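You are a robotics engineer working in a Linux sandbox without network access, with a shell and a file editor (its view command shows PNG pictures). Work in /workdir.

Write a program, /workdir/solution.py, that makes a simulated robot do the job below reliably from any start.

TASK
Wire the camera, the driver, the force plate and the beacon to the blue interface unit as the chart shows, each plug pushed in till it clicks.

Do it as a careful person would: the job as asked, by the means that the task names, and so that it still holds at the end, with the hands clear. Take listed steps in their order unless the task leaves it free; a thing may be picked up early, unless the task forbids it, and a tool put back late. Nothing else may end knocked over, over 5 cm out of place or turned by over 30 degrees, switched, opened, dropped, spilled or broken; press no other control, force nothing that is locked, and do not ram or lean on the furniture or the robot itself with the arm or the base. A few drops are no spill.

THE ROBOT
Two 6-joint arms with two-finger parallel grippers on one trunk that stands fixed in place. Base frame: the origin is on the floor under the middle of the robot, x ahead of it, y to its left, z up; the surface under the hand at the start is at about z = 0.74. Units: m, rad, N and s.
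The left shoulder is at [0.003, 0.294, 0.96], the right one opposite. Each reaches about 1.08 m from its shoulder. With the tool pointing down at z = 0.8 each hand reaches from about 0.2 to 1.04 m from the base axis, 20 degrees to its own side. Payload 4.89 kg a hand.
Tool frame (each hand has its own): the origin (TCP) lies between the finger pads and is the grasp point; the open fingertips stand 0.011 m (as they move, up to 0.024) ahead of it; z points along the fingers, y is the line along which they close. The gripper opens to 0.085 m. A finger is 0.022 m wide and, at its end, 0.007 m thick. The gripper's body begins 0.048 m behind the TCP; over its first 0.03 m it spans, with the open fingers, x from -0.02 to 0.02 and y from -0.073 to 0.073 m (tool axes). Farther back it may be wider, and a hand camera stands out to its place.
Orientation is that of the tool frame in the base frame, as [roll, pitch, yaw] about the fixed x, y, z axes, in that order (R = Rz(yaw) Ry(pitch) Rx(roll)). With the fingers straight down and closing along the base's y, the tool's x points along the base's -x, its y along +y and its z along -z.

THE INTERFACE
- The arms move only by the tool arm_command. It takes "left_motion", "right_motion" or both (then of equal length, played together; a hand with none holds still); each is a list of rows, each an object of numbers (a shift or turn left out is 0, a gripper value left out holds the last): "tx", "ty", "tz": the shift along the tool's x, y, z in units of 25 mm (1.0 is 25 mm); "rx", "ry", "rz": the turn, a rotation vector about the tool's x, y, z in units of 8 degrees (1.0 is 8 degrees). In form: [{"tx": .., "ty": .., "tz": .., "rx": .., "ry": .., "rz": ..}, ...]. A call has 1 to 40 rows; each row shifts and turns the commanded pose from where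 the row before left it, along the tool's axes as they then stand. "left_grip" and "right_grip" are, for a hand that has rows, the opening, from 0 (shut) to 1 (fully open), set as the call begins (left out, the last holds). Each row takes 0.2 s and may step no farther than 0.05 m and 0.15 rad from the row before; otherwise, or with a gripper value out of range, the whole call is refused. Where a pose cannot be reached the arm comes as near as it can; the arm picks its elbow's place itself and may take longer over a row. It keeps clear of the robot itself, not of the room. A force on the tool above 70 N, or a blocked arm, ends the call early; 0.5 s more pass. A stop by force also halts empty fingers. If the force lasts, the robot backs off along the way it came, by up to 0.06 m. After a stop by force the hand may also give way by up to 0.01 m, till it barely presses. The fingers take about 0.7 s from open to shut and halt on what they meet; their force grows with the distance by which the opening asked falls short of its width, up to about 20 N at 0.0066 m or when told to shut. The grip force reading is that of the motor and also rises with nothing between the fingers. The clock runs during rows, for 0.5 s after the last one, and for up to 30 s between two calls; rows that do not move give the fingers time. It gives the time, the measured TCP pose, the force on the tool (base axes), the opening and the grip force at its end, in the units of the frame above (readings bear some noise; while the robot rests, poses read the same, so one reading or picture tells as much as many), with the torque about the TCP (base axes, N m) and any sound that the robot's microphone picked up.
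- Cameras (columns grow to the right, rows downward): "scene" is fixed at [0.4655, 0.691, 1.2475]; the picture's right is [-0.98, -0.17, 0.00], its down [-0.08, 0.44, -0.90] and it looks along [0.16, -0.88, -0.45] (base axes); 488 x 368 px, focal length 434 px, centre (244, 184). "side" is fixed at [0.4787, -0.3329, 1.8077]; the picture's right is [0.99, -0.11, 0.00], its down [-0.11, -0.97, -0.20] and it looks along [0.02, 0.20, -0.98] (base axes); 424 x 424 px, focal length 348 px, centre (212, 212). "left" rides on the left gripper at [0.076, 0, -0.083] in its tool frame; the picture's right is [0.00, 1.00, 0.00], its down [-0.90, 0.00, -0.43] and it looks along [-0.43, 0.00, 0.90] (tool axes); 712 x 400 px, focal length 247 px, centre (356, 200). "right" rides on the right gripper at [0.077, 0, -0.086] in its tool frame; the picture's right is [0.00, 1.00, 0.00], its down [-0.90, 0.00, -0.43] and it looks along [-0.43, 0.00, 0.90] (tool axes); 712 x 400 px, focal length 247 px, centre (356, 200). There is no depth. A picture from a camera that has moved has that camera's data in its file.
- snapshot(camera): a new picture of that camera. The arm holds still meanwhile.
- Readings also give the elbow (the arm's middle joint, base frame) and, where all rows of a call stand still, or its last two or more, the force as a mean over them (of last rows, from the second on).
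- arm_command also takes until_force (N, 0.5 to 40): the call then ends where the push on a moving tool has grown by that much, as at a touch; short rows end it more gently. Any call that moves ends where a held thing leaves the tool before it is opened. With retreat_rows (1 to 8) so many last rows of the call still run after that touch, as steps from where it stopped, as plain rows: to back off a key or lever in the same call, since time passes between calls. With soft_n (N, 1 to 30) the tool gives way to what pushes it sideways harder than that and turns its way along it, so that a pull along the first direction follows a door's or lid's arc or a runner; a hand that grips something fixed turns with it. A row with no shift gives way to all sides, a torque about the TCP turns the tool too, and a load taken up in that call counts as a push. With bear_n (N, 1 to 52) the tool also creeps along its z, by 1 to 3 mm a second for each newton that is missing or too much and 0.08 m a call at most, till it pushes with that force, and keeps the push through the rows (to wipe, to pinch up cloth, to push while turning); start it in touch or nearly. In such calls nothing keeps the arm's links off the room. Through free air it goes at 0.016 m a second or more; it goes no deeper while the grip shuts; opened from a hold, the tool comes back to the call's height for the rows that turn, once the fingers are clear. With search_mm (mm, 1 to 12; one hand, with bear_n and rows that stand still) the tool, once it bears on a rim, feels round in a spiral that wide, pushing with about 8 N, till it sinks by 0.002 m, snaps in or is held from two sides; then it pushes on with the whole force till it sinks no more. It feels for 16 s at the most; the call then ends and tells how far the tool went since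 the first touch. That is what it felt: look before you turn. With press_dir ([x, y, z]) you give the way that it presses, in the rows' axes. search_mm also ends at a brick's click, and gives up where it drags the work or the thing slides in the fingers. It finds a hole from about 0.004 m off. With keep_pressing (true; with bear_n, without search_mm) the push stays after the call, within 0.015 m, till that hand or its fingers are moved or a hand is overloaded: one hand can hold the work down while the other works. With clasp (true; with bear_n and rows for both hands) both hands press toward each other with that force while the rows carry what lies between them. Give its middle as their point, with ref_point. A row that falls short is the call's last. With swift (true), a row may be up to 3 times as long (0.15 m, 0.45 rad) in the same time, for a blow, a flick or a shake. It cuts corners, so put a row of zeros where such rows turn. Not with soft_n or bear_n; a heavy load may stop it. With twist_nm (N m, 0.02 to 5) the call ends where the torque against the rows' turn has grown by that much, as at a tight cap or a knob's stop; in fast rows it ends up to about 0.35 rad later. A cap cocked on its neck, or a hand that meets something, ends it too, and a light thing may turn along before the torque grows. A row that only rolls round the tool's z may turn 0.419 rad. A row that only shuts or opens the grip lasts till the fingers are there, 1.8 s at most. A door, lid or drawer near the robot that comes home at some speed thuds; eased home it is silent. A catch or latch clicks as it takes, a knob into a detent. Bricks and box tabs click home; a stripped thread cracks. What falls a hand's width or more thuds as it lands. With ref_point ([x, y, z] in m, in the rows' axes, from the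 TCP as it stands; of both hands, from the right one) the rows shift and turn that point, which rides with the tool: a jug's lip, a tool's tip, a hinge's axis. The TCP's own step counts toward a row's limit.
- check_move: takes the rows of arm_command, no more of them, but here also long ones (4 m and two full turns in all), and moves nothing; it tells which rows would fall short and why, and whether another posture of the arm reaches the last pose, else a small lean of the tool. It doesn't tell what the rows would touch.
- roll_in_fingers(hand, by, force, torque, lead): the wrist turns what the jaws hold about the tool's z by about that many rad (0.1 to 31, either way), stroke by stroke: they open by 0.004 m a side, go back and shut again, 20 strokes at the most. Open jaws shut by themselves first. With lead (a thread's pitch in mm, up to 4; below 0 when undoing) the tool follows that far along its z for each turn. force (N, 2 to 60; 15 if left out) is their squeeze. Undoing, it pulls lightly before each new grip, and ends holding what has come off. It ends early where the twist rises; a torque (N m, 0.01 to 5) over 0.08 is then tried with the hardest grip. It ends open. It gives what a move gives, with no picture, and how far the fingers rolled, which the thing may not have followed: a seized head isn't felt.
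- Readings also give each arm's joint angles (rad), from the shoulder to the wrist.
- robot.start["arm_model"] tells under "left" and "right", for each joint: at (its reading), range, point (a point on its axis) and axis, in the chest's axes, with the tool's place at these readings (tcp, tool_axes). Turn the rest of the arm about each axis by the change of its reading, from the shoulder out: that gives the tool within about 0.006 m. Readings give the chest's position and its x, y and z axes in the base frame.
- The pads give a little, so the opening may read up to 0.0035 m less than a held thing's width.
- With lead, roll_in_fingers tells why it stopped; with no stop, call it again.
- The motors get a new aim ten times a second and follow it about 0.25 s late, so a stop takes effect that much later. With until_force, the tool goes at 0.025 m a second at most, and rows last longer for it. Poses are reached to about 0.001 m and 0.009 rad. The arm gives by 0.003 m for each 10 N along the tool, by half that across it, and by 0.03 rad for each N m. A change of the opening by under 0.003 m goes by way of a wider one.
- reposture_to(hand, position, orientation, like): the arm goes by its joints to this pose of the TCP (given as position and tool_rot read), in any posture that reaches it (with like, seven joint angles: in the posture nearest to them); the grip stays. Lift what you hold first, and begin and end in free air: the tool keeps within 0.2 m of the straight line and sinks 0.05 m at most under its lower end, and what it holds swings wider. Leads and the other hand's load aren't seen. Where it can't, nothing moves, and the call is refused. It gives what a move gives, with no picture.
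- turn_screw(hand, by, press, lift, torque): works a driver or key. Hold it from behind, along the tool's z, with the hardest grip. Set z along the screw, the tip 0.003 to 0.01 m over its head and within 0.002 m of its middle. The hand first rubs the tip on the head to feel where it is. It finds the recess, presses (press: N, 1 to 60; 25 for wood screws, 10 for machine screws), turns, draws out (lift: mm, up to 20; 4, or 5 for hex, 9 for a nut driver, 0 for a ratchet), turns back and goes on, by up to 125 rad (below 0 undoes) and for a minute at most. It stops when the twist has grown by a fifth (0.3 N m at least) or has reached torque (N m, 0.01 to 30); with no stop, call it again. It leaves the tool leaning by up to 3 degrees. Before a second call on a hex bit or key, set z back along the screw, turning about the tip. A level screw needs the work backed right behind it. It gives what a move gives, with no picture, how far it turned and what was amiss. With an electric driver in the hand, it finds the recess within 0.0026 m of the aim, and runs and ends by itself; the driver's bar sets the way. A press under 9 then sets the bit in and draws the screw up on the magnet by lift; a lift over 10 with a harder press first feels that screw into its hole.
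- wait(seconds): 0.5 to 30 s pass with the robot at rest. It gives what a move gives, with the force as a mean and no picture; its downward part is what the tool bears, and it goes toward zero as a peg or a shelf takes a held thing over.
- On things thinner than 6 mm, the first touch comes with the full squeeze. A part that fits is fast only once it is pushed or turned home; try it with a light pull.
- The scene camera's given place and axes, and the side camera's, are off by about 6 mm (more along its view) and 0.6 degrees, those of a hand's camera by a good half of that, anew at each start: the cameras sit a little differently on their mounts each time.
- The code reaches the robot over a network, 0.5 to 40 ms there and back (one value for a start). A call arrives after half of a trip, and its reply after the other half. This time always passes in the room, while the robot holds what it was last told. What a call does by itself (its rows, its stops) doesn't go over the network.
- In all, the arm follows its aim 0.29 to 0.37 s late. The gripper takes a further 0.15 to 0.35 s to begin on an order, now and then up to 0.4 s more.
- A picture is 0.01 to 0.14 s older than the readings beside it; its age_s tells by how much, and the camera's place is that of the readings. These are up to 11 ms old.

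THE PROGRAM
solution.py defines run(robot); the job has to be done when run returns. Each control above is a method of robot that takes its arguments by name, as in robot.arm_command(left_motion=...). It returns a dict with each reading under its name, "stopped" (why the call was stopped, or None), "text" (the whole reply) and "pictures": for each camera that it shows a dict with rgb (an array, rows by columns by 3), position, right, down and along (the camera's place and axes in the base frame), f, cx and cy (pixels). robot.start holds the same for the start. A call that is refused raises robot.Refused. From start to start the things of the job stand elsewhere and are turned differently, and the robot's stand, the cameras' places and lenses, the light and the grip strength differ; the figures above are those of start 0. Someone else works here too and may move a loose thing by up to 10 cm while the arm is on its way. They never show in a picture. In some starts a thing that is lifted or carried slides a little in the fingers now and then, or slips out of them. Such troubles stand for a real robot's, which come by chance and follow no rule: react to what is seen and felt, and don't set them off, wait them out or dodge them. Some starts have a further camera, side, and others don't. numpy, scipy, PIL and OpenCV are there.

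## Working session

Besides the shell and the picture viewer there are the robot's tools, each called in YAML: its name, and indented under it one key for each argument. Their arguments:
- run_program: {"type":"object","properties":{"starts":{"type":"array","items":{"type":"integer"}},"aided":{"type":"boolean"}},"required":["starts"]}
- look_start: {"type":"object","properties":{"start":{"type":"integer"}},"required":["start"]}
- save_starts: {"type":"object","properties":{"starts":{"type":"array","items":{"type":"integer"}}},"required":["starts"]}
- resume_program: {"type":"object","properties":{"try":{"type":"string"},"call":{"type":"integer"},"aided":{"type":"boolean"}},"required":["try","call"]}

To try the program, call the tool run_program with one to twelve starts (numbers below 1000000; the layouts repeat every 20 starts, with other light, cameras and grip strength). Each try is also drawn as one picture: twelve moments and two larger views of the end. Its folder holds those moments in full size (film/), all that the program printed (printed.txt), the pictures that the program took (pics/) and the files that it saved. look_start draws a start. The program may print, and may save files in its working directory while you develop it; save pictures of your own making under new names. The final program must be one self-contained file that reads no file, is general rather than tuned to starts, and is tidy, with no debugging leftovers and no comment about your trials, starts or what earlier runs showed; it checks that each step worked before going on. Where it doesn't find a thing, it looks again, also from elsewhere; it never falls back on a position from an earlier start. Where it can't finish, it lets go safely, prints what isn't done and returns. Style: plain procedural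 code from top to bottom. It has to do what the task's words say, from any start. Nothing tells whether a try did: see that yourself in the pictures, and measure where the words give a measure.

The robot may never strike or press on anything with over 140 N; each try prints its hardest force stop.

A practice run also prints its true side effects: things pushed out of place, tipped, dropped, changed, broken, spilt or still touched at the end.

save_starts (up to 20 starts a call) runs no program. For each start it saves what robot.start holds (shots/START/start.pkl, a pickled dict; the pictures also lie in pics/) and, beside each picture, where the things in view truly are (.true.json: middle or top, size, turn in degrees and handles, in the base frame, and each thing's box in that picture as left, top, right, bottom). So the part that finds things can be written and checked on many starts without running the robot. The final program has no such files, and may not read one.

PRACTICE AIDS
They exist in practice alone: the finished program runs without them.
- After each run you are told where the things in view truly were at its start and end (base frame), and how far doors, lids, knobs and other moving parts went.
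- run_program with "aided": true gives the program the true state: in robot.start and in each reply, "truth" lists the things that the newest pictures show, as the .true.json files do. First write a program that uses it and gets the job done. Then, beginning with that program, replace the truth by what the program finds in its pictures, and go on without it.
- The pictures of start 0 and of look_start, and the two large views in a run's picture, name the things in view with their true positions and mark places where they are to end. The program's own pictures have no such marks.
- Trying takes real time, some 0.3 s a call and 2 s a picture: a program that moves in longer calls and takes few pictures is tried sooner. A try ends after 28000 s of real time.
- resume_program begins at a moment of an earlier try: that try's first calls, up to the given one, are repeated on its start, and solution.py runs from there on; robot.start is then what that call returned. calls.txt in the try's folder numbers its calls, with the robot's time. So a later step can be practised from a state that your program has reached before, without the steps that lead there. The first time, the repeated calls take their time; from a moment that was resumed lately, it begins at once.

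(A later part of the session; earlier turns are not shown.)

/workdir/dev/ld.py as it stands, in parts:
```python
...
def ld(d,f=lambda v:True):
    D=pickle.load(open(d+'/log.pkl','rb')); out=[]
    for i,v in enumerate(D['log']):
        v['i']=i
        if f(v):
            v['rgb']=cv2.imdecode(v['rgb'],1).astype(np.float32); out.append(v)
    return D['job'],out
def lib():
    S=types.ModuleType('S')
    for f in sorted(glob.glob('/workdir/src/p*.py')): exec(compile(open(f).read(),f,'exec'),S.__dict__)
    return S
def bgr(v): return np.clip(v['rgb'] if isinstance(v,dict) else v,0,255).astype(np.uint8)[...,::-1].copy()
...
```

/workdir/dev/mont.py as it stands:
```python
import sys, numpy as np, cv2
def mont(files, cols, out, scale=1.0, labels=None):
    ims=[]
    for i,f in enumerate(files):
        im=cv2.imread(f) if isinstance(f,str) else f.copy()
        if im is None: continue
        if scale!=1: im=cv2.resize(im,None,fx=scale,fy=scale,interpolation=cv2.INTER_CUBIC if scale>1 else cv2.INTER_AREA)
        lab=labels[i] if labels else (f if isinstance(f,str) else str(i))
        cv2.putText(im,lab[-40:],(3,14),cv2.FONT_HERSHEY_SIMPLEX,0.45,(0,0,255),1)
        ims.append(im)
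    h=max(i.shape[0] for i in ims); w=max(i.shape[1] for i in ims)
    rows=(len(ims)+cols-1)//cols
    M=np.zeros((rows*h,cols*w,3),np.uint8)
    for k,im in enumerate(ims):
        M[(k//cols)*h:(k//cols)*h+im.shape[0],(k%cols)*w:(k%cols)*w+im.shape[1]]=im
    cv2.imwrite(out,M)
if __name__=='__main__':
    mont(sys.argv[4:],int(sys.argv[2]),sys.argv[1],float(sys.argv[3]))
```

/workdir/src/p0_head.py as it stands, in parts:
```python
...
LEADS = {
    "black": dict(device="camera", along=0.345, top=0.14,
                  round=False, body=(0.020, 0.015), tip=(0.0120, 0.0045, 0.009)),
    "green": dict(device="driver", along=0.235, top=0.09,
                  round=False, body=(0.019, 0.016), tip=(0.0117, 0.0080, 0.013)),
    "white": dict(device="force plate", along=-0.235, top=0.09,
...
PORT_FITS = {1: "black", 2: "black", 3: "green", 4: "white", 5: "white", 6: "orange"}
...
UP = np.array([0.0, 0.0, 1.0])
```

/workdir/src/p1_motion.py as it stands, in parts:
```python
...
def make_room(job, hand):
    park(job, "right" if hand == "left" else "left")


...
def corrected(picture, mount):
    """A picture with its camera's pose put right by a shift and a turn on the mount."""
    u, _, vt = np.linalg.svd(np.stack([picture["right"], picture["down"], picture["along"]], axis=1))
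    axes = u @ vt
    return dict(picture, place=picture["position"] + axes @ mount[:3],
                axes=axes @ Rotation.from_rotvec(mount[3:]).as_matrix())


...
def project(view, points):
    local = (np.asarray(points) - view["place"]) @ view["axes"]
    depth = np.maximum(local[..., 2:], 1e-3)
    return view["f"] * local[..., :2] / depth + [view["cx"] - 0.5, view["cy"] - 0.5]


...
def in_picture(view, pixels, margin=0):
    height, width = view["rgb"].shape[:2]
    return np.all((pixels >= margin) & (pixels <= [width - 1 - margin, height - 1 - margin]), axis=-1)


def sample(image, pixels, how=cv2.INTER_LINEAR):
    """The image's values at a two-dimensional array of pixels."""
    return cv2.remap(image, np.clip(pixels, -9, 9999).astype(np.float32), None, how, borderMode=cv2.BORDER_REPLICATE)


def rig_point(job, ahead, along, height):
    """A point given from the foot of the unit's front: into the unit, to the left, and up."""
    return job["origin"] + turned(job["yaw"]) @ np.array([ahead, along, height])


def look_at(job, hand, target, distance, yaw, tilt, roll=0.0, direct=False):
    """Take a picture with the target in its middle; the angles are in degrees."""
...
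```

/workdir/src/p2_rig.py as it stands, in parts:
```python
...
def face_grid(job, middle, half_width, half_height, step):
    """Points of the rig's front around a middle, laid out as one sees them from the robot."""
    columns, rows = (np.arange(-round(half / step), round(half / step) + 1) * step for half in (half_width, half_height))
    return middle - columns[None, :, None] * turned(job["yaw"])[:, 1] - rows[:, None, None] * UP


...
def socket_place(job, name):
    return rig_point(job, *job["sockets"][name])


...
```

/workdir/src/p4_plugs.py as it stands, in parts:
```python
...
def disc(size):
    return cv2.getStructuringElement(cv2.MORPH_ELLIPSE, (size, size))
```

```bash
cd /workdir && cat src/p6_insert.py src/p8_begin.py dev/hooks.py dev/run1.py dev/build.sh dev/ld.py dev/show.py dev/anom.py dev/evalland.py
```

```text
# ---------------------------------------------------------------- plugging in

def move_plug(job, hand, held, pose, **options):
    return move(job, hand, *compose(pose, inverse(held)), **options)


def holding(job, hand, colour):
    return abs(grip_width(job, hand) - LEADS[colour]["body"][0]) < 0.003


def see_held(job, hand, colour, held):
    """Fit the plug between the fingers. Gives its pose in the tool's axes and how well it fits."""
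    view = look_at_leads(job, hand)
    pose, agreement = fit_plug(view, colour, compose(view["tool"], held), [0.002, 0.001, 0.0003, 0, 0.01, 0],
                               lambda points, pixels: abs(points[:, 1]) < 0.4 * LEADS[colour]["body"][0])
    return compose(inverse(view["tool"]), pose), agreement


def bring_before(job, hand, colour, held, socket):
    """Carry the plug to a place before its socket and look at it. Gives its pose in the tool's axes, or None."""
    centre, axes = compose(job["aim"][hand], held)
    before = home_pose(job, socket, 0.075)
    height = job["origin"][2] + CARRY_HEIGHT
    for pose in ((np.r_[centre[:2], height], axes), (np.r_[before[0][:2], height], before[1]), before):
        if not (move_plug(job, hand, held, pose, pace=0.6) and holding(job, hand, colour)):
            Q('   LOST', grip_width(job, hand)); look(job, hand)
            return None
    seen, agreement = report(job, hand, colour, held, 'staged')
    if agreement < 0.4 or abs(seen[0][0] - held[0][0]) > 0.005:
        return None
    return seen[0] * [1, 0, 1], seen[1]


def push_in(job, hand, colour, held, socket, offset):
    """Push the held plug into a socket in small steps, giving way sideways. Tells whether it clicked."""
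    length = LEADS[colour]["tip"][2]
    home, axes = home_pose(job, socket)
    aim = np.r_[-length - 0.003, offset]
    settle(job, hand, *compose((home + axes @ aim, axes), inverse(held)))
    move(job, hand, *job["aim"][hand], rest=4)
    unloaded, snaps = tool_force(job, hand), job["snaps"]
    while aim[0] < 0.012 and job["snaps"] == snaps and holding(job, hand, colour):
        aim[0] += 0.004 if 0.006 - length < aim[0] < -0.008 else 0.002
        move_plug(job, hand, held, (home + axes @ aim, axes), rest=3)
        force = (tool_force(job, hand) - unloaded) @ axes
        depth = length + (compose(tool_pose(job, hand), held)[0] - home) @ axes[:, 0]
        P('      aim',(aim*1000).round(1),'depth',round(depth*1000,1),'force',force.round(1))
        if -force[0] > (9 if depth < 0.003 else 22):
            break
        aim[1:] += 0.0001 * force[1:] * (abs(force[1:]) > 2.5)
    clicked = job["snaps"] > snaps
    for aim[0] in (aim[0] + 0.001, min(aim[0], 0)) if clicked else (-length - 0.004,):
        move_plug(job, hand, held, (home + axes @ aim, axes), rest=2)
    return clicked


def lay_down(job, hand, plug, held, socket):
    """Put a held plug on a clear part of the table before its socket."""
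    poses = clear_poses(job, plug, home_pose(job, socket, 0.1)[0])
    goal = next((pose for pose in poses if stays_slack(job, plug["colour"], pose, 0.01)), poses[0])
    centre, axes = compose(job["aim"][hand], held)
    height = job["origin"][2] + CARRY_HEIGHT
    move_plug(job, hand, held, (np.r_[centre[:2], height], axes))
    move_plug(job, hand, held, (np.r_[goal[0][:2], height], goal[1]), pace=0.6)
    move_plug(job, hand, held, goal, until_force=4)


def plug_in(job, hand, plug, held, socket):
    """Bring a held plug to its socket, push it home and let go. Tells whether it clicked."""
    colour = plug["colour"]
    seen = bring_before(job, hand, colour, held, socket)
    clicked = False
    for offset in ((0, 0), (0, 0.002), (0, -0.002), (0, 0.004), (0.0015, 0), (-0.0015, 0)):
        if seen and not clicked and holding(job, hand, colour):
            clicked = push_in(job, hand, colour, seen, socket, offset)
            Q(colour, socket, 'push', offset, clicked)
            report(job, hand, colour, held, 'pushed')
    if not clicked and grip_width(job, hand) > 0.002:
        lay_down(job, hand, plug, held, socket)
    let_go(job, hand)
    return clicked


def next_end(job, plugs, free):
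    """Pair a loose plug with a free socket, so that the lead stays untwisted and clear of its other plug."""
    if len(plugs) == 1:
        return plugs[0], min(free, key=lambda socket: np.linalg.norm(socket_place(job, socket) - plugs[0]["pose"][0]))
    to_left = sum(plug["pose"][1][:, 1] for plug in plugs) + 0.5 * turned(job["yaw"])[:, 1]
    plugs = sorted(plugs, key=lambda plug: plug["pose"][0] @ to_left)
    costs = []
    for socket, other, side in zip(free, plugs[::-1], (1, -1)):
        ahead, along, _ = in_rig(job, other["pose"][0])
        costs.append(abs(side * (along - job["sockets"][socket][1]) - 0.17) + 2 * max(ahead + 0.1, 0))
    return plugs[np.argmin(costs)], free[np.argmin(costs)]


def wire_lead(job, colour, port):
    """Plug both ends of a lead in, looking afresh before every try."""
    sockets = sorted((LEADS[colour]["device"], port), key=lambda socket: job["sockets"][socket][1])
    pulls = 0
    for _ in range(12):
        free = [socket for socket in sockets if socket not in job["clicked"]]
        plugs = free and survey(job, colour, len(free), np.mean([job["sockets"][socket][1] for socket in sockets]))
        if not plugs:
            break
        Q(colour, 'survey', len(LOG)-1, [((in_rig(job, p["pose"][0])[:2]*1000).round().tolist(), round(np.degrees(heading(p["pose"]))), round(float(p["score"]),2)) for p in plugs])
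        plug, socket = next_end(job, plugs, free)
        hand = choose_hand(job, colour, [plug["pose"][0], home_pose(job, socket, 0.03)[0]])
        held = pick_up(job, hand, plug, insist=pulls >= 2)
        if isinstance(held, str): Q(colour, 'PICK', held, len(LOG)-1)
        if held == "hindered":
            pull_clear(job, hand, plug, socket, pulls)
            pulls += 1
        elif held != "moved" and plug_in(job, hand, plug, held, socket):
            job["clicked"][socket] = colour
            pulls = 0


# ---------------------------------------------------------------- the job

def new_job(robot):
    job = dict(robot=robot, reading=robot.start, origin=np.array([0.0, 0.0, ROUGH_TABLE_Z]), yaw=0.0,
               aim={}, camera={}, mount={}, sightings=[], clicked={}, snaps=0)
    job["sockets"] = {port: (0, (3.5 - port) * PORT_PITCH, SOCKET_HEIGHT) for port in PORT_FITS}
    job["sockets"].update({lead["device"]: (0, lead["along"], SOCKET_HEIGHT) for lead in LEADS.values()})
    for hand in SIDE:
        at, axes = job["aim"][hand] = tool_pose(job, hand)
        picture = robot.start["pictures"][hand]
        job["camera"][hand] = (axes.T @ (picture["position"] - at), axes.T @ picture["along"])
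        job["mount"][hand] = np.zeros(6)
    return job



# ======== development hooks
import pickle, time, inspect
np.set_printoptions(suppress=True,linewidth=200)
LOG=[]
def P(*a):
    print(*a,file=open('out.txt','a'))
_look=look
def look(job,hand):
    r=job['robot'].snapshot(camera=hand); picture=r['pictures'][hand]
    v=corrected(dict(picture, hand=hand, tool=tool_pose(job,hand), rgb=np.asarray(picture["rgb"], np.float32)), job["mount"][hand])
    tag='<'.join(f.function for f in inspect.stack(0)[1:4])
    LOG.append(dict(v,rgb=cv2.imencode('.png',np.asarray(picture['rgb'],np.uint8))[1],truth=r.get('truth'),tag=tag,note=job.get('note'),tool=tool_pose(job,hand),width=job['reading'][hand+'_gripper_width'],clock=job['reading']['clock'],origin=job['origin'].copy(),clicked=set(job['clicked']),yaw=job['yaw']))
    P('  look',len(LOG)-1,hand[0],tag)
    return v
_move=move
def move(job,hand,position,axes,*a,**k):
    ok=_move(job,hand,position,axes,*a,**k); r=job['reading']; p1,R1=tool_pose(job,hand); p=np.array(position,float)
    ex={k:v for k,v in r.items() if k not in job['robot'].start and 'allow' not in k and 'mean' not in k and 'so far' not in k}
    P('   ',inspect.stack(0)[1].function,hand[0],(p*1000).round(1),'e',((p1-p)*1000).round(1),np.degrees(Rotation.from_matrix(R1@axes.T).as_rotvec()).round(1),'' if ok else 'NOT_ARRIVED',r['stopped'] or '','F',tool_force(job,hand).round(1),'w',r[hand+'_gripper_width'],r[hand+'_gripper_force'],'t',r['clock'],ex or '')
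    return ok
def dump(job):
    pickle.dump(dict(log=LOG,job={k:v for k,v in job.items() if k not in('robot','reading','sightings')}),open('log.pkl','wb'))
def Q(*a):
    P('#',*a)
OFF={'black':0.0005,'green':-0.0015,'white':-0.010,'orange':0}
def true_plugs(T):
    out=[]
    for t in T or []:
        if 'plug' in t['name']:
            c=t['name'].split()[0]; y=np.radians(t['yaw']+90); p=np.radians(90-t.get('tilt',0))
            out.append((c,(np.array(t['centre'])+OFF[c]*turned(y,p)[:,0],turned(y,p))))
    return out
def fmt_held(h):
    return '%s p%.1f y%.1f'%((h[0]*1000).round(1),np.degrees(np.arctan2(h[1][2,0],-h[1][0,0])),np.degrees(np.arcsin(h[1][1,0])))
def true_held(job,hand,colour):
    tool=tool_pose(job,hand)
    T=[compose(inverse(tool),p) for c,p in true_plugs(LOG[-1]['truth']) if c==colour]
    return fmt_held(min(T,key=lambda p:np.linalg.norm(p[0]))) if T else ''
def report(job,hand,colour,held,what):
    seen,ag=see_held(job,hand,colour,held)
    LOG[-1].update(held=held,colour=colour,what=what)
    Q('   ',colour,what,len(LOG)-1,'held',fmt_held(held),'seen',fmt_held(seen),round(ag,2),'true',true_held(job,hand,colour),'w',job['reading'][hand+'_gripper_width'])
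    return seen,ag
def run(robot):
    job=new_job(robot)
    try:
        Q(measure_rig(job),(job['origin']*1000).round(2))
        P(job['reading']['text'])
        for colour,port in zip(LEADS,(2,3,4,6)):
            wire_lead(job,colour,port)
        for h in SIDE: park(job,h)
        print(len(job['clicked']))
    finally:
        dump(job)
#!/bin/sh
cd /workdir && cat src/p*.py dev/hooks.py dev/${1:-run1}.py > solution.py && python3 -c "import ast;ast.parse(open('solution.py').read())" && (python3 -m pyflakes solution.py 2>/dev/null | grep -v redefinition; true)
import pickle,cv2,numpy as np,glob,sys,types
sys.path.insert(0,'/workdir/dev')
from mont import mont
np.set_printoptions(suppress=True,linewidth=200)
def ld(d,f=lambda v:True):
    D=pickle.load(open(d+'/log.pkl','rb')); out=[]
    for i,v in enumerate(D['log']):
        v['i']=i
        if f(v):
            v['rgb']=cv2.imdecode(v['rgb'],1).astype(np.float32); out.append(v)
    return D['job'],out
def lib():
    S=types.ModuleType('S')
    for f in sorted(glob.glob('/workdir/src/p*.py')): exec(compile(open(f).read(),f,'exec'),S.__dict__)
    return S
def bgr(v): return np.clip(v['rgb'] if isinstance(v,dict) else v,0,255).astype(np.uint8)[...,::-1].copy()
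OFF={'black':0.0005,'green':-0.0015,'white':-0.010,'orange':0}
def truth(v):
    out=[]
    for t in v['truth'] or []:
        if 'plug' in t['name']:
            c=t['name'].split()[0]; y=np.radians(t['yaw']+90); p=np.radians(90-t['tilt'])
            out.append((c,np.array(t['centre'])+OFF[c]*np.array([np.cos(y)*np.cos(p),np.sin(y)*np.cos(p),np.sin(p)]),y,p,t))
    return out
def draw(S,v,c,pose,half=45,k=4,extra=None,usable=None,centre=None):
    c0=S.project(v,pose[0] if centre is None else centre).round()
    M=np.array([[k,0,(half-c0[0])*k],[0,k,(half-c0[1])*k]],float)
    im=cv2.warpAffine(bgr(v),M,(2*half*k,2*half*k),flags=cv2.INTER_CUBIC)
    pts,n=S.outline(v,c,pose); px=S.project(v,pose[0]+pts@pose[1].T)
    if usable: m=usable(pts,px); px=px[m]; n=n[m]
    o,cl=S.find_edges(v,c,px,n,2)
    f=lambda q:tuple(int(round(x)) for x in (q+half-c0)*k)
    for q,nn,oo,cc in zip(px,n,o,cl):
        cv2.circle(im,f(q),1,(255,255,0),-1); cv2.circle(im,f(q+nn*oo),1,(0,0,255) if cc>0.25 else (255,0,255),-1)
    if extra is not None:
        for q in S.project(v,extra): cv2.circle(im,f(q),1,(255,0,0),-1)
    return im
# show.py out cols scale dir:idx,idx ...   (idx may be 's' for all surveys, 'h' hovers)
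import sys; sys.path.insert(0,'/workdir/dev')
from ld import *
ims=[];labs=[]
for a in sys.argv[4:]:
    d,ix=a.split(':'); d=glob.glob('/workdir/runs/'+d)[0]; ix=ix.split(',')
    job,vs=ld(d,lambda v:str(v['i']) in ix or ('s' in ix and 'survey' in v['tag']) or ('h' in ix and 'hover' in v['tag']))
    for v in vs:
        im=bgr(v)[::-1,::-1]
        ims.append(im[90:,106:606].copy()); labs.append(d[-11:]+' %d '%v['i']+v['tag'].split('<')[1])
mont(ims,int(sys.argv[2]),'/workdir/v/'+sys.argv[1]+'.png',float(sys.argv[3]),labs)
import sys,glob,re,numpy as np
for d in sorted(glob.glob(sys.argv[1])):
    print(d)
    for l in open(d+'/out.txt'):
        if l[0]!='#': 
            if 'NOT_ARR' in l or ('heard' in l and "'snap'}" not in l): print(re.sub(r'(stopped in row \d+) \(\w+ hand\): (.{40}).*( F \[)',r'\1 \2\3',l.strip()).split(' {')[0][:170])
            continue
        if 'held' in l and 'true' in l:
            m=re.findall(r'\[([^\]]*)\] p(\S+)',l)
            a=[np.array(x.split()+[p],float) for x,p in m]
            if len(a)<3 or np.any(abs(a[2]-a[0]-[0.8,0,0,0])>[2.3,1.2,1.2,2.0]): print(l.rstrip())
        elif 'survey' in l: 
            if len(sys.argv)>2: print(l.rstrip())
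        elif '0.0015: 0.0, 0.005: 0.0, 0.009: 0.0} hooked [0. 0.]' in l or 'push (0, 0) True' in l or 'None [' in l: pass
        else: print(l.rstrip()[:200])
import sys; sys.path.insert(0,'/workdir/dev')
from ld import *
S=lib(); ims=[];labs=[];n=0
for d in sorted(glob.glob(sys.argv[1])):
    job,vs=ld(d,lambda v:'hover' in v['tag'])
    for v in vs:
        job['clicked']={s:'' for s in v.get('clicked',[])}
        S.add_tints(job,v)
        t=min(truth(v),key=lambda t:np.linalg.norm((t[1]-v['tool'][0])[:2]))
        ps=[p for p in S.lying_plugs(job,v,t[0]) if np.linalg.norm(p['pose'][0]-t[1])<0.012]
        r=S.plan_landing(ps[0]) if ps else (0,-1); n+=1
        if r!=(False,0.0): ims.append(bgr(v)[90:290,256:456][::-1,::-1].copy()); labs.append(d[5:8]+d[-2:]+' %d %s'%(v['i'],r[1] and round(float(r[1]),3)))
print(n); mont(ims,6,'/workdir/v/a.png',1.3,labs)
```

```bash
cd /workdir && ls runs | tr '\n' ' '; ls shots | head -30 | tr '\n' ' '; cat dev/collect.py; cat > /tmp/c.py <<'E'
import sys; sys.path.insert(0,'/workdir/dev')
from ld import *
ims=[];labs=[]
for d in sorted(glob.glob('runs/00[56]*'))[:4]:
    job,vs=ld(d,lambda v:v.get('note')=='chart')
    print(d,[(v['i'],v['hand']) for v in vs])
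    ims.append(bgr(vs[0])[::-1,::-1].copy()); labs.append(d)
mont(ims,2,'v/a.png',1,labs)
E
python3 /tmp/c.py
```

```text
002_start0 003_start0 004_start0 005_start20 005_start21 005_start22 005_start23 006_start24 006_start26 006_start27 006_start30 006_start32 006_start35 006_start38 006_start39 007_start0 007_start22 007_start23 007_start27 008_start0 009_start21 009_start22 009_start23 009_start24 009_start25 009_start26 009_start27 009_start30 010_start23 010_start25 010_start27 011_start28 011_start29 011_start31 011_start32 011_start33 011_start34 011_start35 011_start36 011_start37 011_start38 011_start39 011_start43 0 1 10 11 12 13 14 15 16 17 18 19 2 3 4 5 6 7 8 9 def run(robot):
    job=new_job(robot)
    try:
        t=time.process_time()
        print(measure_rig(job),(job['origin']*1000).round(2),np.degrees(job['yaw']).round(2),adjust(job).round(2),[len(f) for v,f in job['sightings']],round(time.process_time()-t,1))
        print([(np.array(job['sockets'][l['device']])*1000).round(1).tolist() for l in LEADS.values()],(job['mount']['left']*1000).round(1),(job['mount']['right']*1000).round(1))
        for hand in ('right','left'):
            make_room(job,hand)
            job['note']='chart'
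            look_at(job,hand,rig_point(job,0.22,0,0.2),0.33,0,45)
            job['note']='survey'
            for al in (0.1,0.28):
                look_at(job,hand,rig_point(job,-0.03,al*SIDE[hand],0),0.33,0,0)
            job['note']='hover'
            T=LOG[-1]['truth']
            for t in T:
                if 'plug' in t['name'] and near_hand(t['name'].split()[0])==hand:
                    c=np.array(t['centre'])
                    travel(job,hand,c+[-0.007,0,0.09],tool_axes(np.radians(t['yaw']+90),GRASP_TILT),0.036); look(job,hand)
    finally:
        dump(job)
runs/005_start20 [(23, 'right'), (30, 'left')]
runs/005_start21 [(23, 'right'), (30, 'left')]
runs/005_start22 [(23, 'right'), (30, 'left')]
runs/005_start23 [(23, 'right'), (30, 'left')]
```

View /workdir/v/a.png

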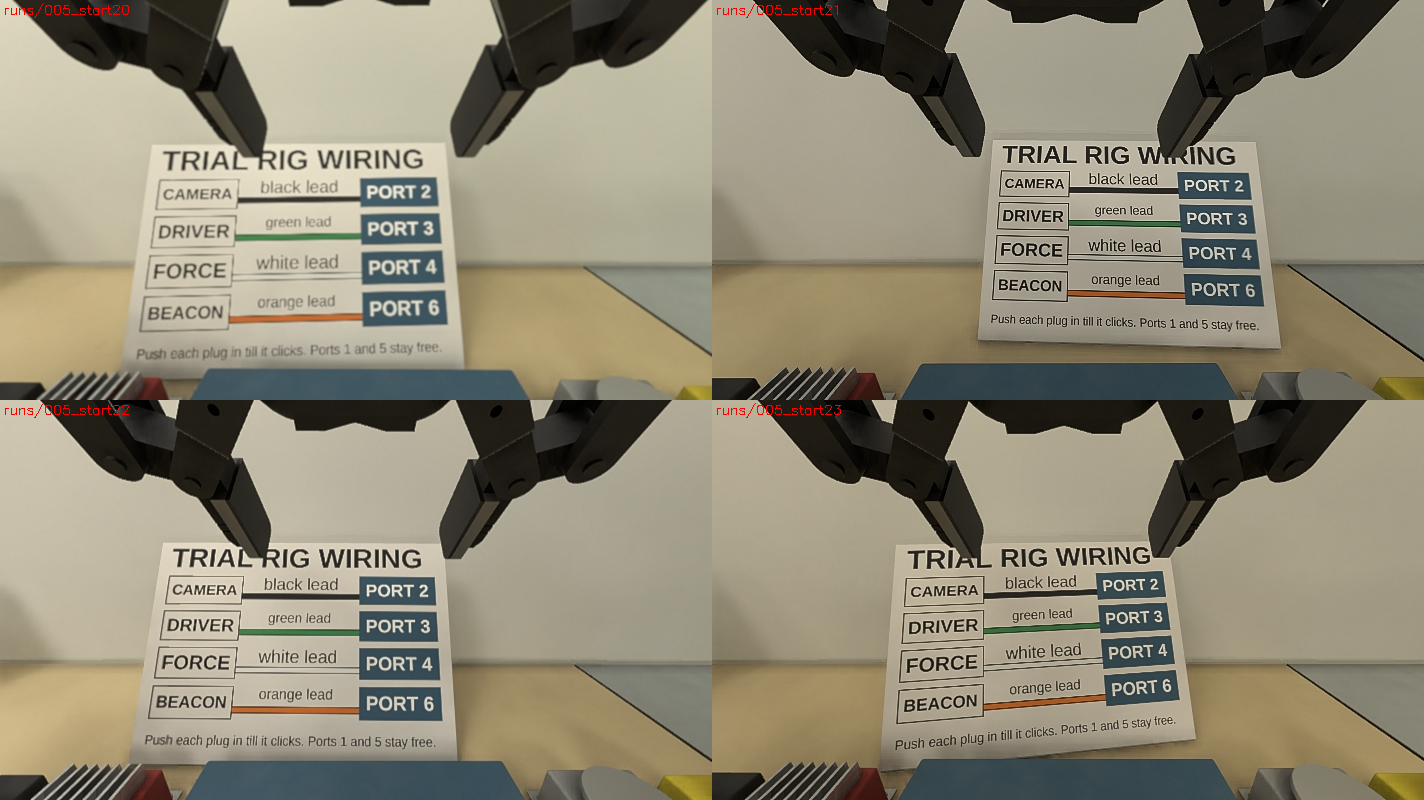

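```bash
cd /workdir && cat > /tmp/c.py <<'E'
import sys; sys.path.insert(0,'/workdir/dev')
from ld import *
S=lib()
ims=[];labs=[]
for d in sorted(glob.glob('runs/00[56]*'))[:12:2]:
    job,vs=ld(d,lambda v:'measure_ports' in v['tag'])
    for v in (vs[0],vs[3]):
        g=S.face_grid(job,S.rig_point(job,0,0,0.035),0.155,0.04,0.0005)
        ims.append(bgr(S.sample(v['rgb'],S.project(v,g),cv2.INTER_CUBIC))); labs.append(d[-7:]+' %d'%v['i'])
mont(ims,2,'v/a.png',1,labs)
E
python3 /tmp/c.py; python3 -c "
import cv2,PIL;print(cv2.__version__,PIL.__version__)
from PIL import ImageFont
print(ImageFont.load_default(30))"
```

```text
4.12.0 12.3.0
<PIL.ImageFont.FreeTypeFont object at 0x7fd839f896a0>
```

View /workdir/v/a.png

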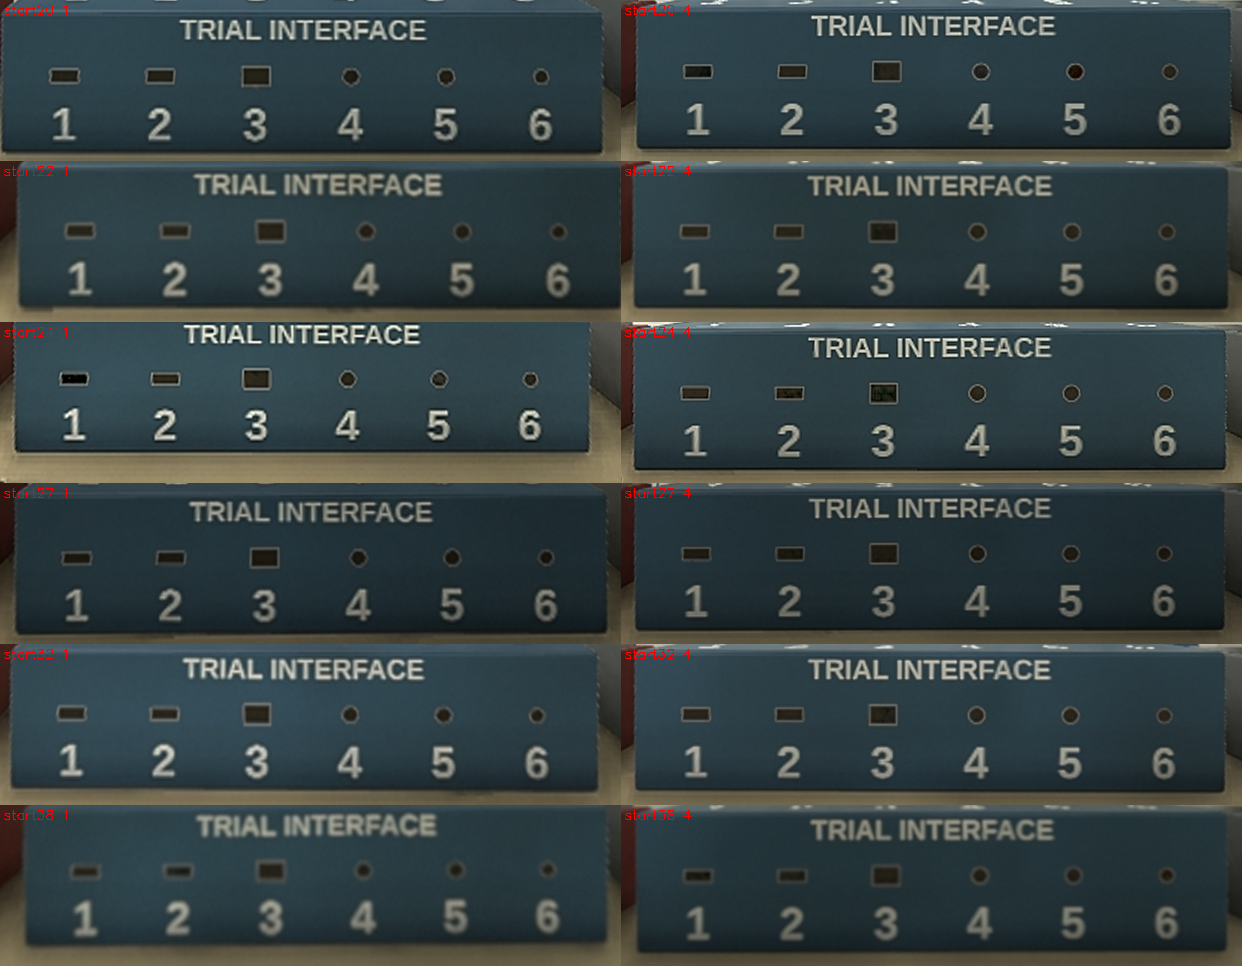

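```bash
cd /workdir && cat > src/p3_chart.py <<'E'
# ---------------------------------------------------------------- the chart

def port_numerals(job):
    """Pictures of the numerals that are printed under the ports."""
    views = [corrected(view, job["mount"][view["hand"]]) for view, found in job["sightings"] if len(found) > 1]
    numerals = {}
    for port in PORT_FITS:
        grid = face_grid(job, socket_place(job, port) - 0.024 * UP, 0.009, 0.012, 0.0005)
        numerals[port] = np.median([sample(view["rgb"], project(view, grid))[..., 0] for view in views], axis=0)
    return numerals


def chart_labels(view):
    """Upright pictures of the blue labels with light lettering that a view shows."""
    red, green, blue = cv2.split(cv2.GaussianBlur(view["rgb"], (0, 0), 0.8))
    mask = cv2.morphologyEx(((blue > 1.22 * red + 3) & (blue > 0.95 * green)).astype(np.uint8), cv2.MORPH_CLOSE, disc(3))
    contours = cv2.findContours(mask, cv2.RETR_EXTERNAL, cv2.CHAIN_APPROX_NONE)[0]
    mask = cv2.morphologyEx(cv2.drawContours(mask, contours, -1, 1, cv2.FILLED), cv2.MORPH_OPEN, np.ones((11, 11)))
    labels = []
    for contour in cv2.findContours(mask, cv2.RETR_EXTERNAL, cv2.CHAIN_APPROX_NONE)[0]:
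        rim = contour[:, 0]
        corners = np.float32([rim[np.argmax(rim @ way)] for way in ((1, 1), (-1, 1), (-1, -1), (1, -1))])
        width, height = np.linalg.norm(corners[[1, 3]] - corners[0], axis=1)
        if 1.8 * height < width < 3.6 * height and width < 200 and in_picture(view, rim, 2).all():
            warp = cv2.getPerspectiveTransform(corners, np.float32([(0, 0), (199, 0), (199, 75), (0, 75)]))
            labels.append(cv2.warpPerspective(view["rgb"], warp, (200, 76), flags=cv2.INTER_CUBIC)[..., 0])
    return labels


def read_label(label, numerals):
    """The port whose numeral ends a label, or None if that is not plain."""
    scores = {}
    for port, numeral in numerals.items():
        sizes = [cv2.resize(numeral, None, fx=x, fy=y) for x, y in itertools.product((0.88, 0.96, 1.04, 1.12), repeat=2)]
        scores[port] = max(cv2.matchTemplate(label[:, 140:], size, cv2.TM_CCOEFF_NORMED).max() for size in sizes)
    second, best = sorted(scores, key=scores.get)[-2:]
    DBG.append((best, round(float(scores[best]), 2), round(float(scores[second]), 2)))
    return best if scores[best] > 0.75 and 1 - scores[best] < 0.75 * (1 - scores[second]) else None


def read_chart(job):
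    """The port that the chart gives for each lead, or None. A port's shape tells which lead it takes."""
    numerals = port_numerals(job)
    for hand, along, distance in (("right", -0.05, 0.31), ("right", -0.12, 0.28), ("right", 0.0, 0.28),
                                  ("left", -0.03, 0.33), ("left", -0.08, 0.28), ("left", 0.08, 0.33)):
        make_room(job, hand)
        view = look_at(job, hand, rig_point(job, 0.22, along, 0.2), distance, 0, 45)
        ports = [port for port in (read_label(label, numerals) for label in chart_labels(view)) if port]
        if sorted(PORT_FITS[port] for port in ports) == sorted(LEADS):
            return {PORT_FITS[port]: port for port in ports}
    return None


E
cat > /tmp/c.py <<'E'
import sys; sys.path.insert(0,'/workdir/dev')
from ld import *
S=lib()
ims=[];labs=[]
for d in sorted(glob.glob('runs/00[56]*')):
    job,vs=ld(d,lambda v:'measure_ports' in v['tag'] or v.get('note')=='chart')
    job['sightings']=[(v,{1:0,2:0}) for v in vs if 'measure_ports' in v['tag']]
    N=S.port_numerals(job)
    for v in vs:
        if v.get('note')!='chart': continue
        S.DBG=[]
        L=S.chart_labels(v); r=[S.read_label(l,N) for l in L]
        print(d,v['hand'],r,S.DBG)
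        if v['hand']=='right':
          for l in L+[cv2.resize(np.hstack(list(N.values())),(200,76))]: ims.append(bgr(np.dstack([l]*3))); labs.append('')
mont(ims,5,'v/a.png',1,labs)
E
python3 /tmp/c.py
```

```text
runs/005_start20 right [2, 3, 4, 6] [(2, 0.93, 0.82), (3, 0.92, 0.83), (4, 0.97, 0.82), (6, 0.96, 0.93)]
runs/005_start20 left [2, 3, 4, 6] [(2, 0.95, 0.8), (3, 0.93, 0.79), (4, 0.93, 0.7), (6, 0.91, 0.88)]
runs/005_start21 right [2, 3, 4, 6] [(2, 0.96, 0.8), (3, 0.92, 0.79), (4, 0.97, 0.73), (6, 0.94, 0.89)]
runs/005_start21 left [2, 3, 4, 6] [(2, 0.93, 0.77), (3, 0.96, 0.81), (4, 0.98, 0.71), (6, 0.97, 0.9)]
runs/005_start22 right [2, 3, 4, 6] [(2, 0.92, 0.76), (3, 0.9, 0.78), (4, 0.98, 0.73), (6, 0.95, 0.92)]
runs/005_start22 left [2, 3, 4, 6] [(2, 0.97, 0.84), (3, 0.97, 0.84), (4, 0.98, 0.76), (6, 0.96, 0.92)]
runs/005_start23 right [2, 3, 4, 6] [(2, 0.9, 0.74), (3, 0.9, 0.78), (4, 0.96, 0.7), (6, 0.93, 0.89)]
runs/005_start23 left [2, 3, 4, None] [(2, 0.9, 0.78), (3, 0.93, 0.84), (4, 0.98, 0.79), (6, 0.93, 0.92)]
runs/006_start24 right [2, 3, 4, 6] [(2, 0.91, 0.79), (3, 0.93, 0.83), (4, 0.97, 0.79), (6, 0.96, 0.92)]
runs/006_start24 left [2, 3, 4, 6] [(2, 0.94, 0.77), (3, 0.92, 0.76), (4, 0.93, 0.67), (6, 0.92, 0.86)]
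runs/006_start26 right [2, 3, 4, 6] [(2, 0.91, 0.82), (3, 0.92, 0.83), (4, 0.98, 0.81), (6, 0.96, 0.93)]
runs/006_start26 left [2, 3, 4, 6] [(2, 0.89, 0.79), (3, 0.92, 0.83), (4, 0.97, 0.79), (6, 0.96, 0.94)]
runs/006_start27 right [2, 3, 4, 6] [(2, 0.93, 0.81), (3, 0.96, 0.86), (4, 0.98, 0.8), (6, 0.97, 0.93)]
runs/006_start27 left [2, 3, 4, 6] [(2, 0.97, 0.83), (3, 0.95, 0.82), (4, 0.96, 0.72), (6, 0.95, 0.91)]
runs/006_start30 right [2, 3, 4, 6] [(2, 0.95, 0.8), (3, 0.97, 0.81), (4, 0.97, 0.71), (6, 0.96, 0.9)]
runs/006_start30 left [2, 3, 4, 6] [(2, 0.98, 0.85), (3, 0.98, 0.83), (4, 0.99, 0.74), (6, 0.98, 0.92)]
runs/006_start32 right [2, 3, 4, 6] [(2, 0.97, 0.83), (3, 0.97, 0.82), (4, 0.98, 0.71), (6, 0.96, 0.9)]
runs/006_start32 left [2, 3, 4, 6] [(2, 0.98, 0.84), (3, 0.97, 0.82), (4, 0.99, 0.74), (6, 0.97, 0.91)]
runs/006_start35 right [2, 3, 4, 6] [(2, 0.97, 0.87), (3, 0.96, 0.87), (4, 0.97, 0.83), (6, 0.96, 0.94)]
runs/006_start35 left [2, 3, 4, 6] [(2, 0.93, 0.81), (3, 0.96, 0.87), (4, 0.98, 0.85), (6, 0.97, 0.94)]
runs/006_start38 right [2, 3, 4, 6] [(2, 0.96, 0.83), (3, 0.95, 0.82), (4, 0.96, 0.73), (6, 0.95, 0.9)]
runs/006_start38 left [2, 3, 4, 6] [(2, 0.92, 0.83), (3, 0.94, 0.84), (4, 0.98, 0.82), (6, 0.97, 0.93)]
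runs/006_start39 right [2, 3, 4, 6] [(2, 0.96, 0.88), (3, 0.97, 0.88), (4, 0.98, 0.85), (6, 0.97, 0.94)]
runs/006_start39 left [2, 3, 4, None] [(2, 0.88, 0.82), (3, 0.92, 0.84), (4, 0.98, 0.85), (6, 0.92, 0.92)]
```

View /workdir/v/a.png

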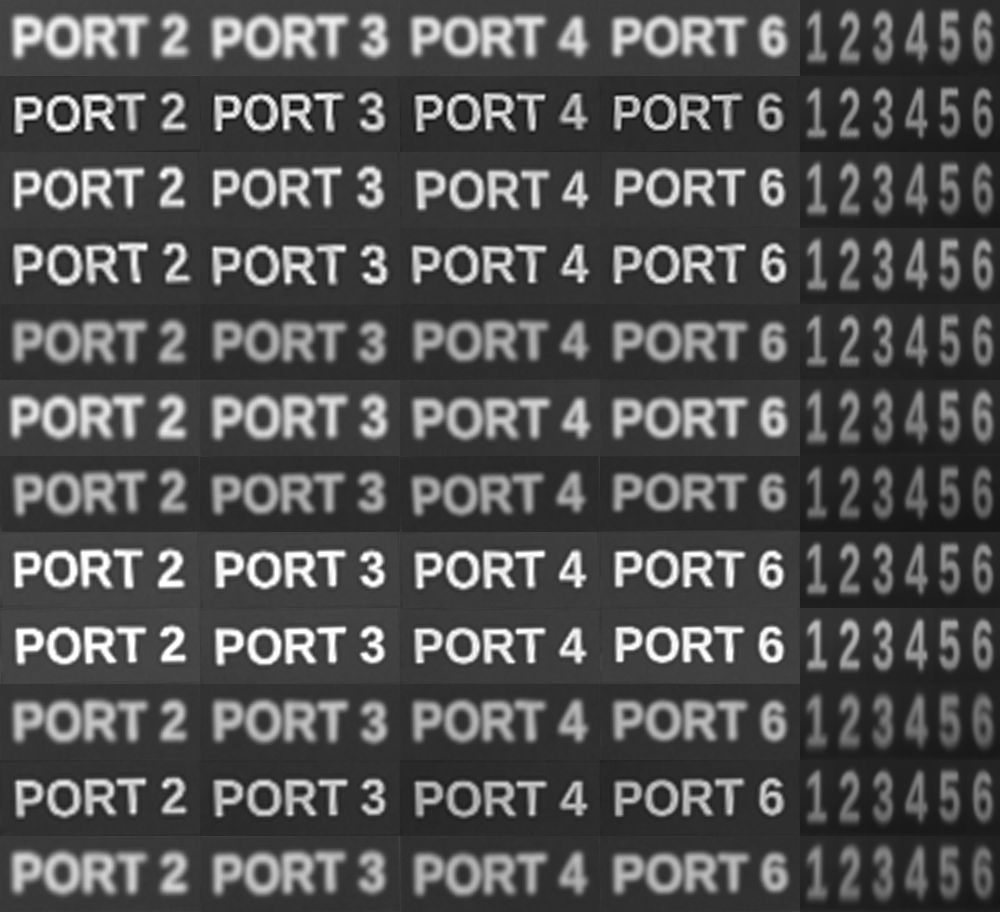

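```bash
cd /workdir && python3 - <<'E'
s=open('src/p3_chart.py').read()
a=s.index('def read_label')
s=s[:a]+'''def likeness(label, numeral):
    """How well a numeral matches the end of a label (1 at best)."""
    sizes = [cv2.resize(numeral, None, fx=x, fy=y) for x, y in itertools.product((0.88, 0.96, 1.04, 1.12), repeat=2)]
    return max(cv2.matchTemplate(label[:, 140:], size, cv2.TM_CCOEFF_NORMED).max() for size in sizes)


def charted_ports(view, numerals):
    """The port for each lead as a view of the chart gives it, or None. A port's shape tells which lead it takes."""
    scores = [{port: likeness(label, numeral) for port, numeral in numerals.items()} for label in chart_labels(view)]
    scores = [score for score in scores if max(score.values()) > 0.78]
    if len(scores) != len(LEADS):
        return None
    totals = {}
    for ports in itertools.product(*([port for port in PORT_FITS if PORT_FITS[port] == colour] for colour in LEADS)):
        totals[ports] = max(sum(score[port] for score, port in zip(scores, order)) for order in itertools.permutations(ports))
    second, best = sorted(totals, key=totals.get)[-2:]
    DBG.append((round(float(totals[best]),2), round(float(totals[best] - totals[second]),2)))
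    return dict(zip(LEADS, best)) if totals[best] - totals[second] > 0.04 else None


def read_chart(job):
    """Look at the chart behind the unit from one place after another. Gives the port for each lead, or None."""
    numerals = port_numerals(job)
    for hand, along, distance in (("right", 0.0, 0.33), ("right", -0.08, 0.30), ("left", 0.0, 0.33),
                                  ("left", -0.06, 0.30), ("left", 0.12, 0.36), ("right", -0.18, 0.36)):
        make_room(job, hand)
        ports = charted_ports(look_at(job, hand, rig_point(job, 0.22, along, 0.2), distance, 0, 45), numerals)
        if ports:
            return ports
    return None


'''
open('src/p3_chart.py','w').write(s)
E
cat > /tmp/c.py <<'E'
import sys; sys.path.insert(0,'/workdir/dev')
from ld import *
S=lib()
for d in sorted(glob.glob('runs/00[56]*')):
    job,vs=ld(d,lambda v:'measure_ports' in v['tag'] or v.get('note')=='chart')
    job['sightings']=[(v,{1:0,2:0}) for v in vs if 'measure_ports' in v['tag']]
    N=S.port_numerals(job); S.DBG=[]
    print(d,[list(S.charted_ports(v,N).values()) for v in vs if v.get('note')=='chart'],S.DBG)
E
python3 /tmp/c.py; sed -i '/DBG/d' src/p3_chart.py; python3 dev/show.py a 2 1.3 '011*31:31,32,33,34'; grep '^#' runs/011_start31/out.txt | cut -c1-170 | sed -n 8,22p
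```

```text
runs/005_start20 [[2, 3, 4, 6], [2, 3, 4, 6]] [(3.78, 0.17), (3.72, 0.27)]
runs/005_start21 [[2, 3, 4, 6], [2, 3, 4, 6]] [(3.8, 0.25), (3.84, 0.23)]
runs/005_start22 [[2, 3, 4, 6], [2, 3, 4, 6]] [(3.75, 0.24), (3.88, 0.19)]
runs/005_start23 [[2, 3, 4, 6], [2, 3, 4, 6]] [(3.68, 0.21), (3.74, 0.17)]
runs/006_start24 [[2, 3, 4, 6], [2, 3, 4, 6]] [(3.78, 0.2), (3.72, 0.29)]
runs/006_start26 [[2, 3, 4, 6], [2, 3, 4, 6]] [(3.77, 0.2), (3.73, 0.21)]
runs/006_start27 [[2, 3, 4, 6], [2, 3, 4, 6]] [(3.83, 0.18), (3.83, 0.23)]
runs/006_start30 [[2, 3, 4, 6], [2, 3, 4, 6]] [(3.85, 0.25), (3.93, 0.18)]
runs/006_start32 [[2, 3, 4, 6], [2, 3, 4, 6]] [(3.88, 0.22), (3.9, 0.21)]
runs/006_start35 [[2, 3, 4, 6], [2, 3, 4, 6]] [(3.86, 0.15), (3.83, 0.16)]
runs/006_start38 [[2, 3, 4, 6], [2, 3, 4, 6]] [(3.83, 0.23), (3.8, 0.16)]
runs/006_start39 [[2, 3, 4, 6], [2, 3, 4, 6]] [(3.88, 0.16), (3.7, 0.13)]
# black 2 push (0, 0) True
#     black pushed 30 held [-2.6  0.  19. ] p7.8 y0.0 seen [-3.5  0.6 19.1] p7.8 y-0.0 0.48 true [-2.  -0.5 19.1] p8.1 y0.1 w 0.02
# green survey 31 [([-174.0, -6.0], -30, 0.99), ([-113.0, 102.0], -29, 0.93)]
#    crossed 0.012 view 32
#     green staged 33 held [-0.6 -0.  19.1] p8.0 y0.0 seen [-0.7  0.8 19.2] p8.2 y-0.0 0.92 true [-0.3 -0.2 19.6] p8.1 y-0.1 w 0.0189
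# green driver push (0, 0) True
#     green pushed 34 held [-0.6 -0.  19.1] p8.0 y0.0 seen [-0.6  0.9 19.1] p8.1 y-0.0 0.75 true [ 0.2  0.1 19.4] p8.1 y0.1 w 0.0189
# green survey 35 [([-171.0, -3.0], -52, 0.99)]
#     green staged 37 held [-1.8  0.  19. ] p8.2 y0.0 seen [-1.4  0.5 19.1] p8.4 y-0.0 0.88 true [-1.7  0.2 19.6] p8.1 y-0.8 w 0.0191
# green 3 push (0, 0) True
#     green pushed 38 held [-1.8  0.  19. ] p8.2 y0.0 seen [-2.   0.8 19. ] p8.2 y-0.0 0.46 true [-0.9 -0.3 19.1] p8.3 y0.1 w 0.0189
# white survey 39 [([-134.0, -181.0], -6, 1.0), ([-122.0, -58.0], -6, 0.99)]
#     white staged 41 held [-1.3  0.  18.7] p8.0 y0.0 seen [-1.1  0.8 18.7] p7.9 y0.0 0.83 true [-0.  -0.2 18.7] p9.2 y-0.0 w 0.016
# white force plate push (0, 0) True
#     white pushed 42 held [-1.3  0.  18.7] p8.0 y0.0 seen [-0.7  0.7 18.7] p8.0 y0.0 0.72 true [ 0.1  0.  18.7] p7.7 y-0.1 w 0.016
```

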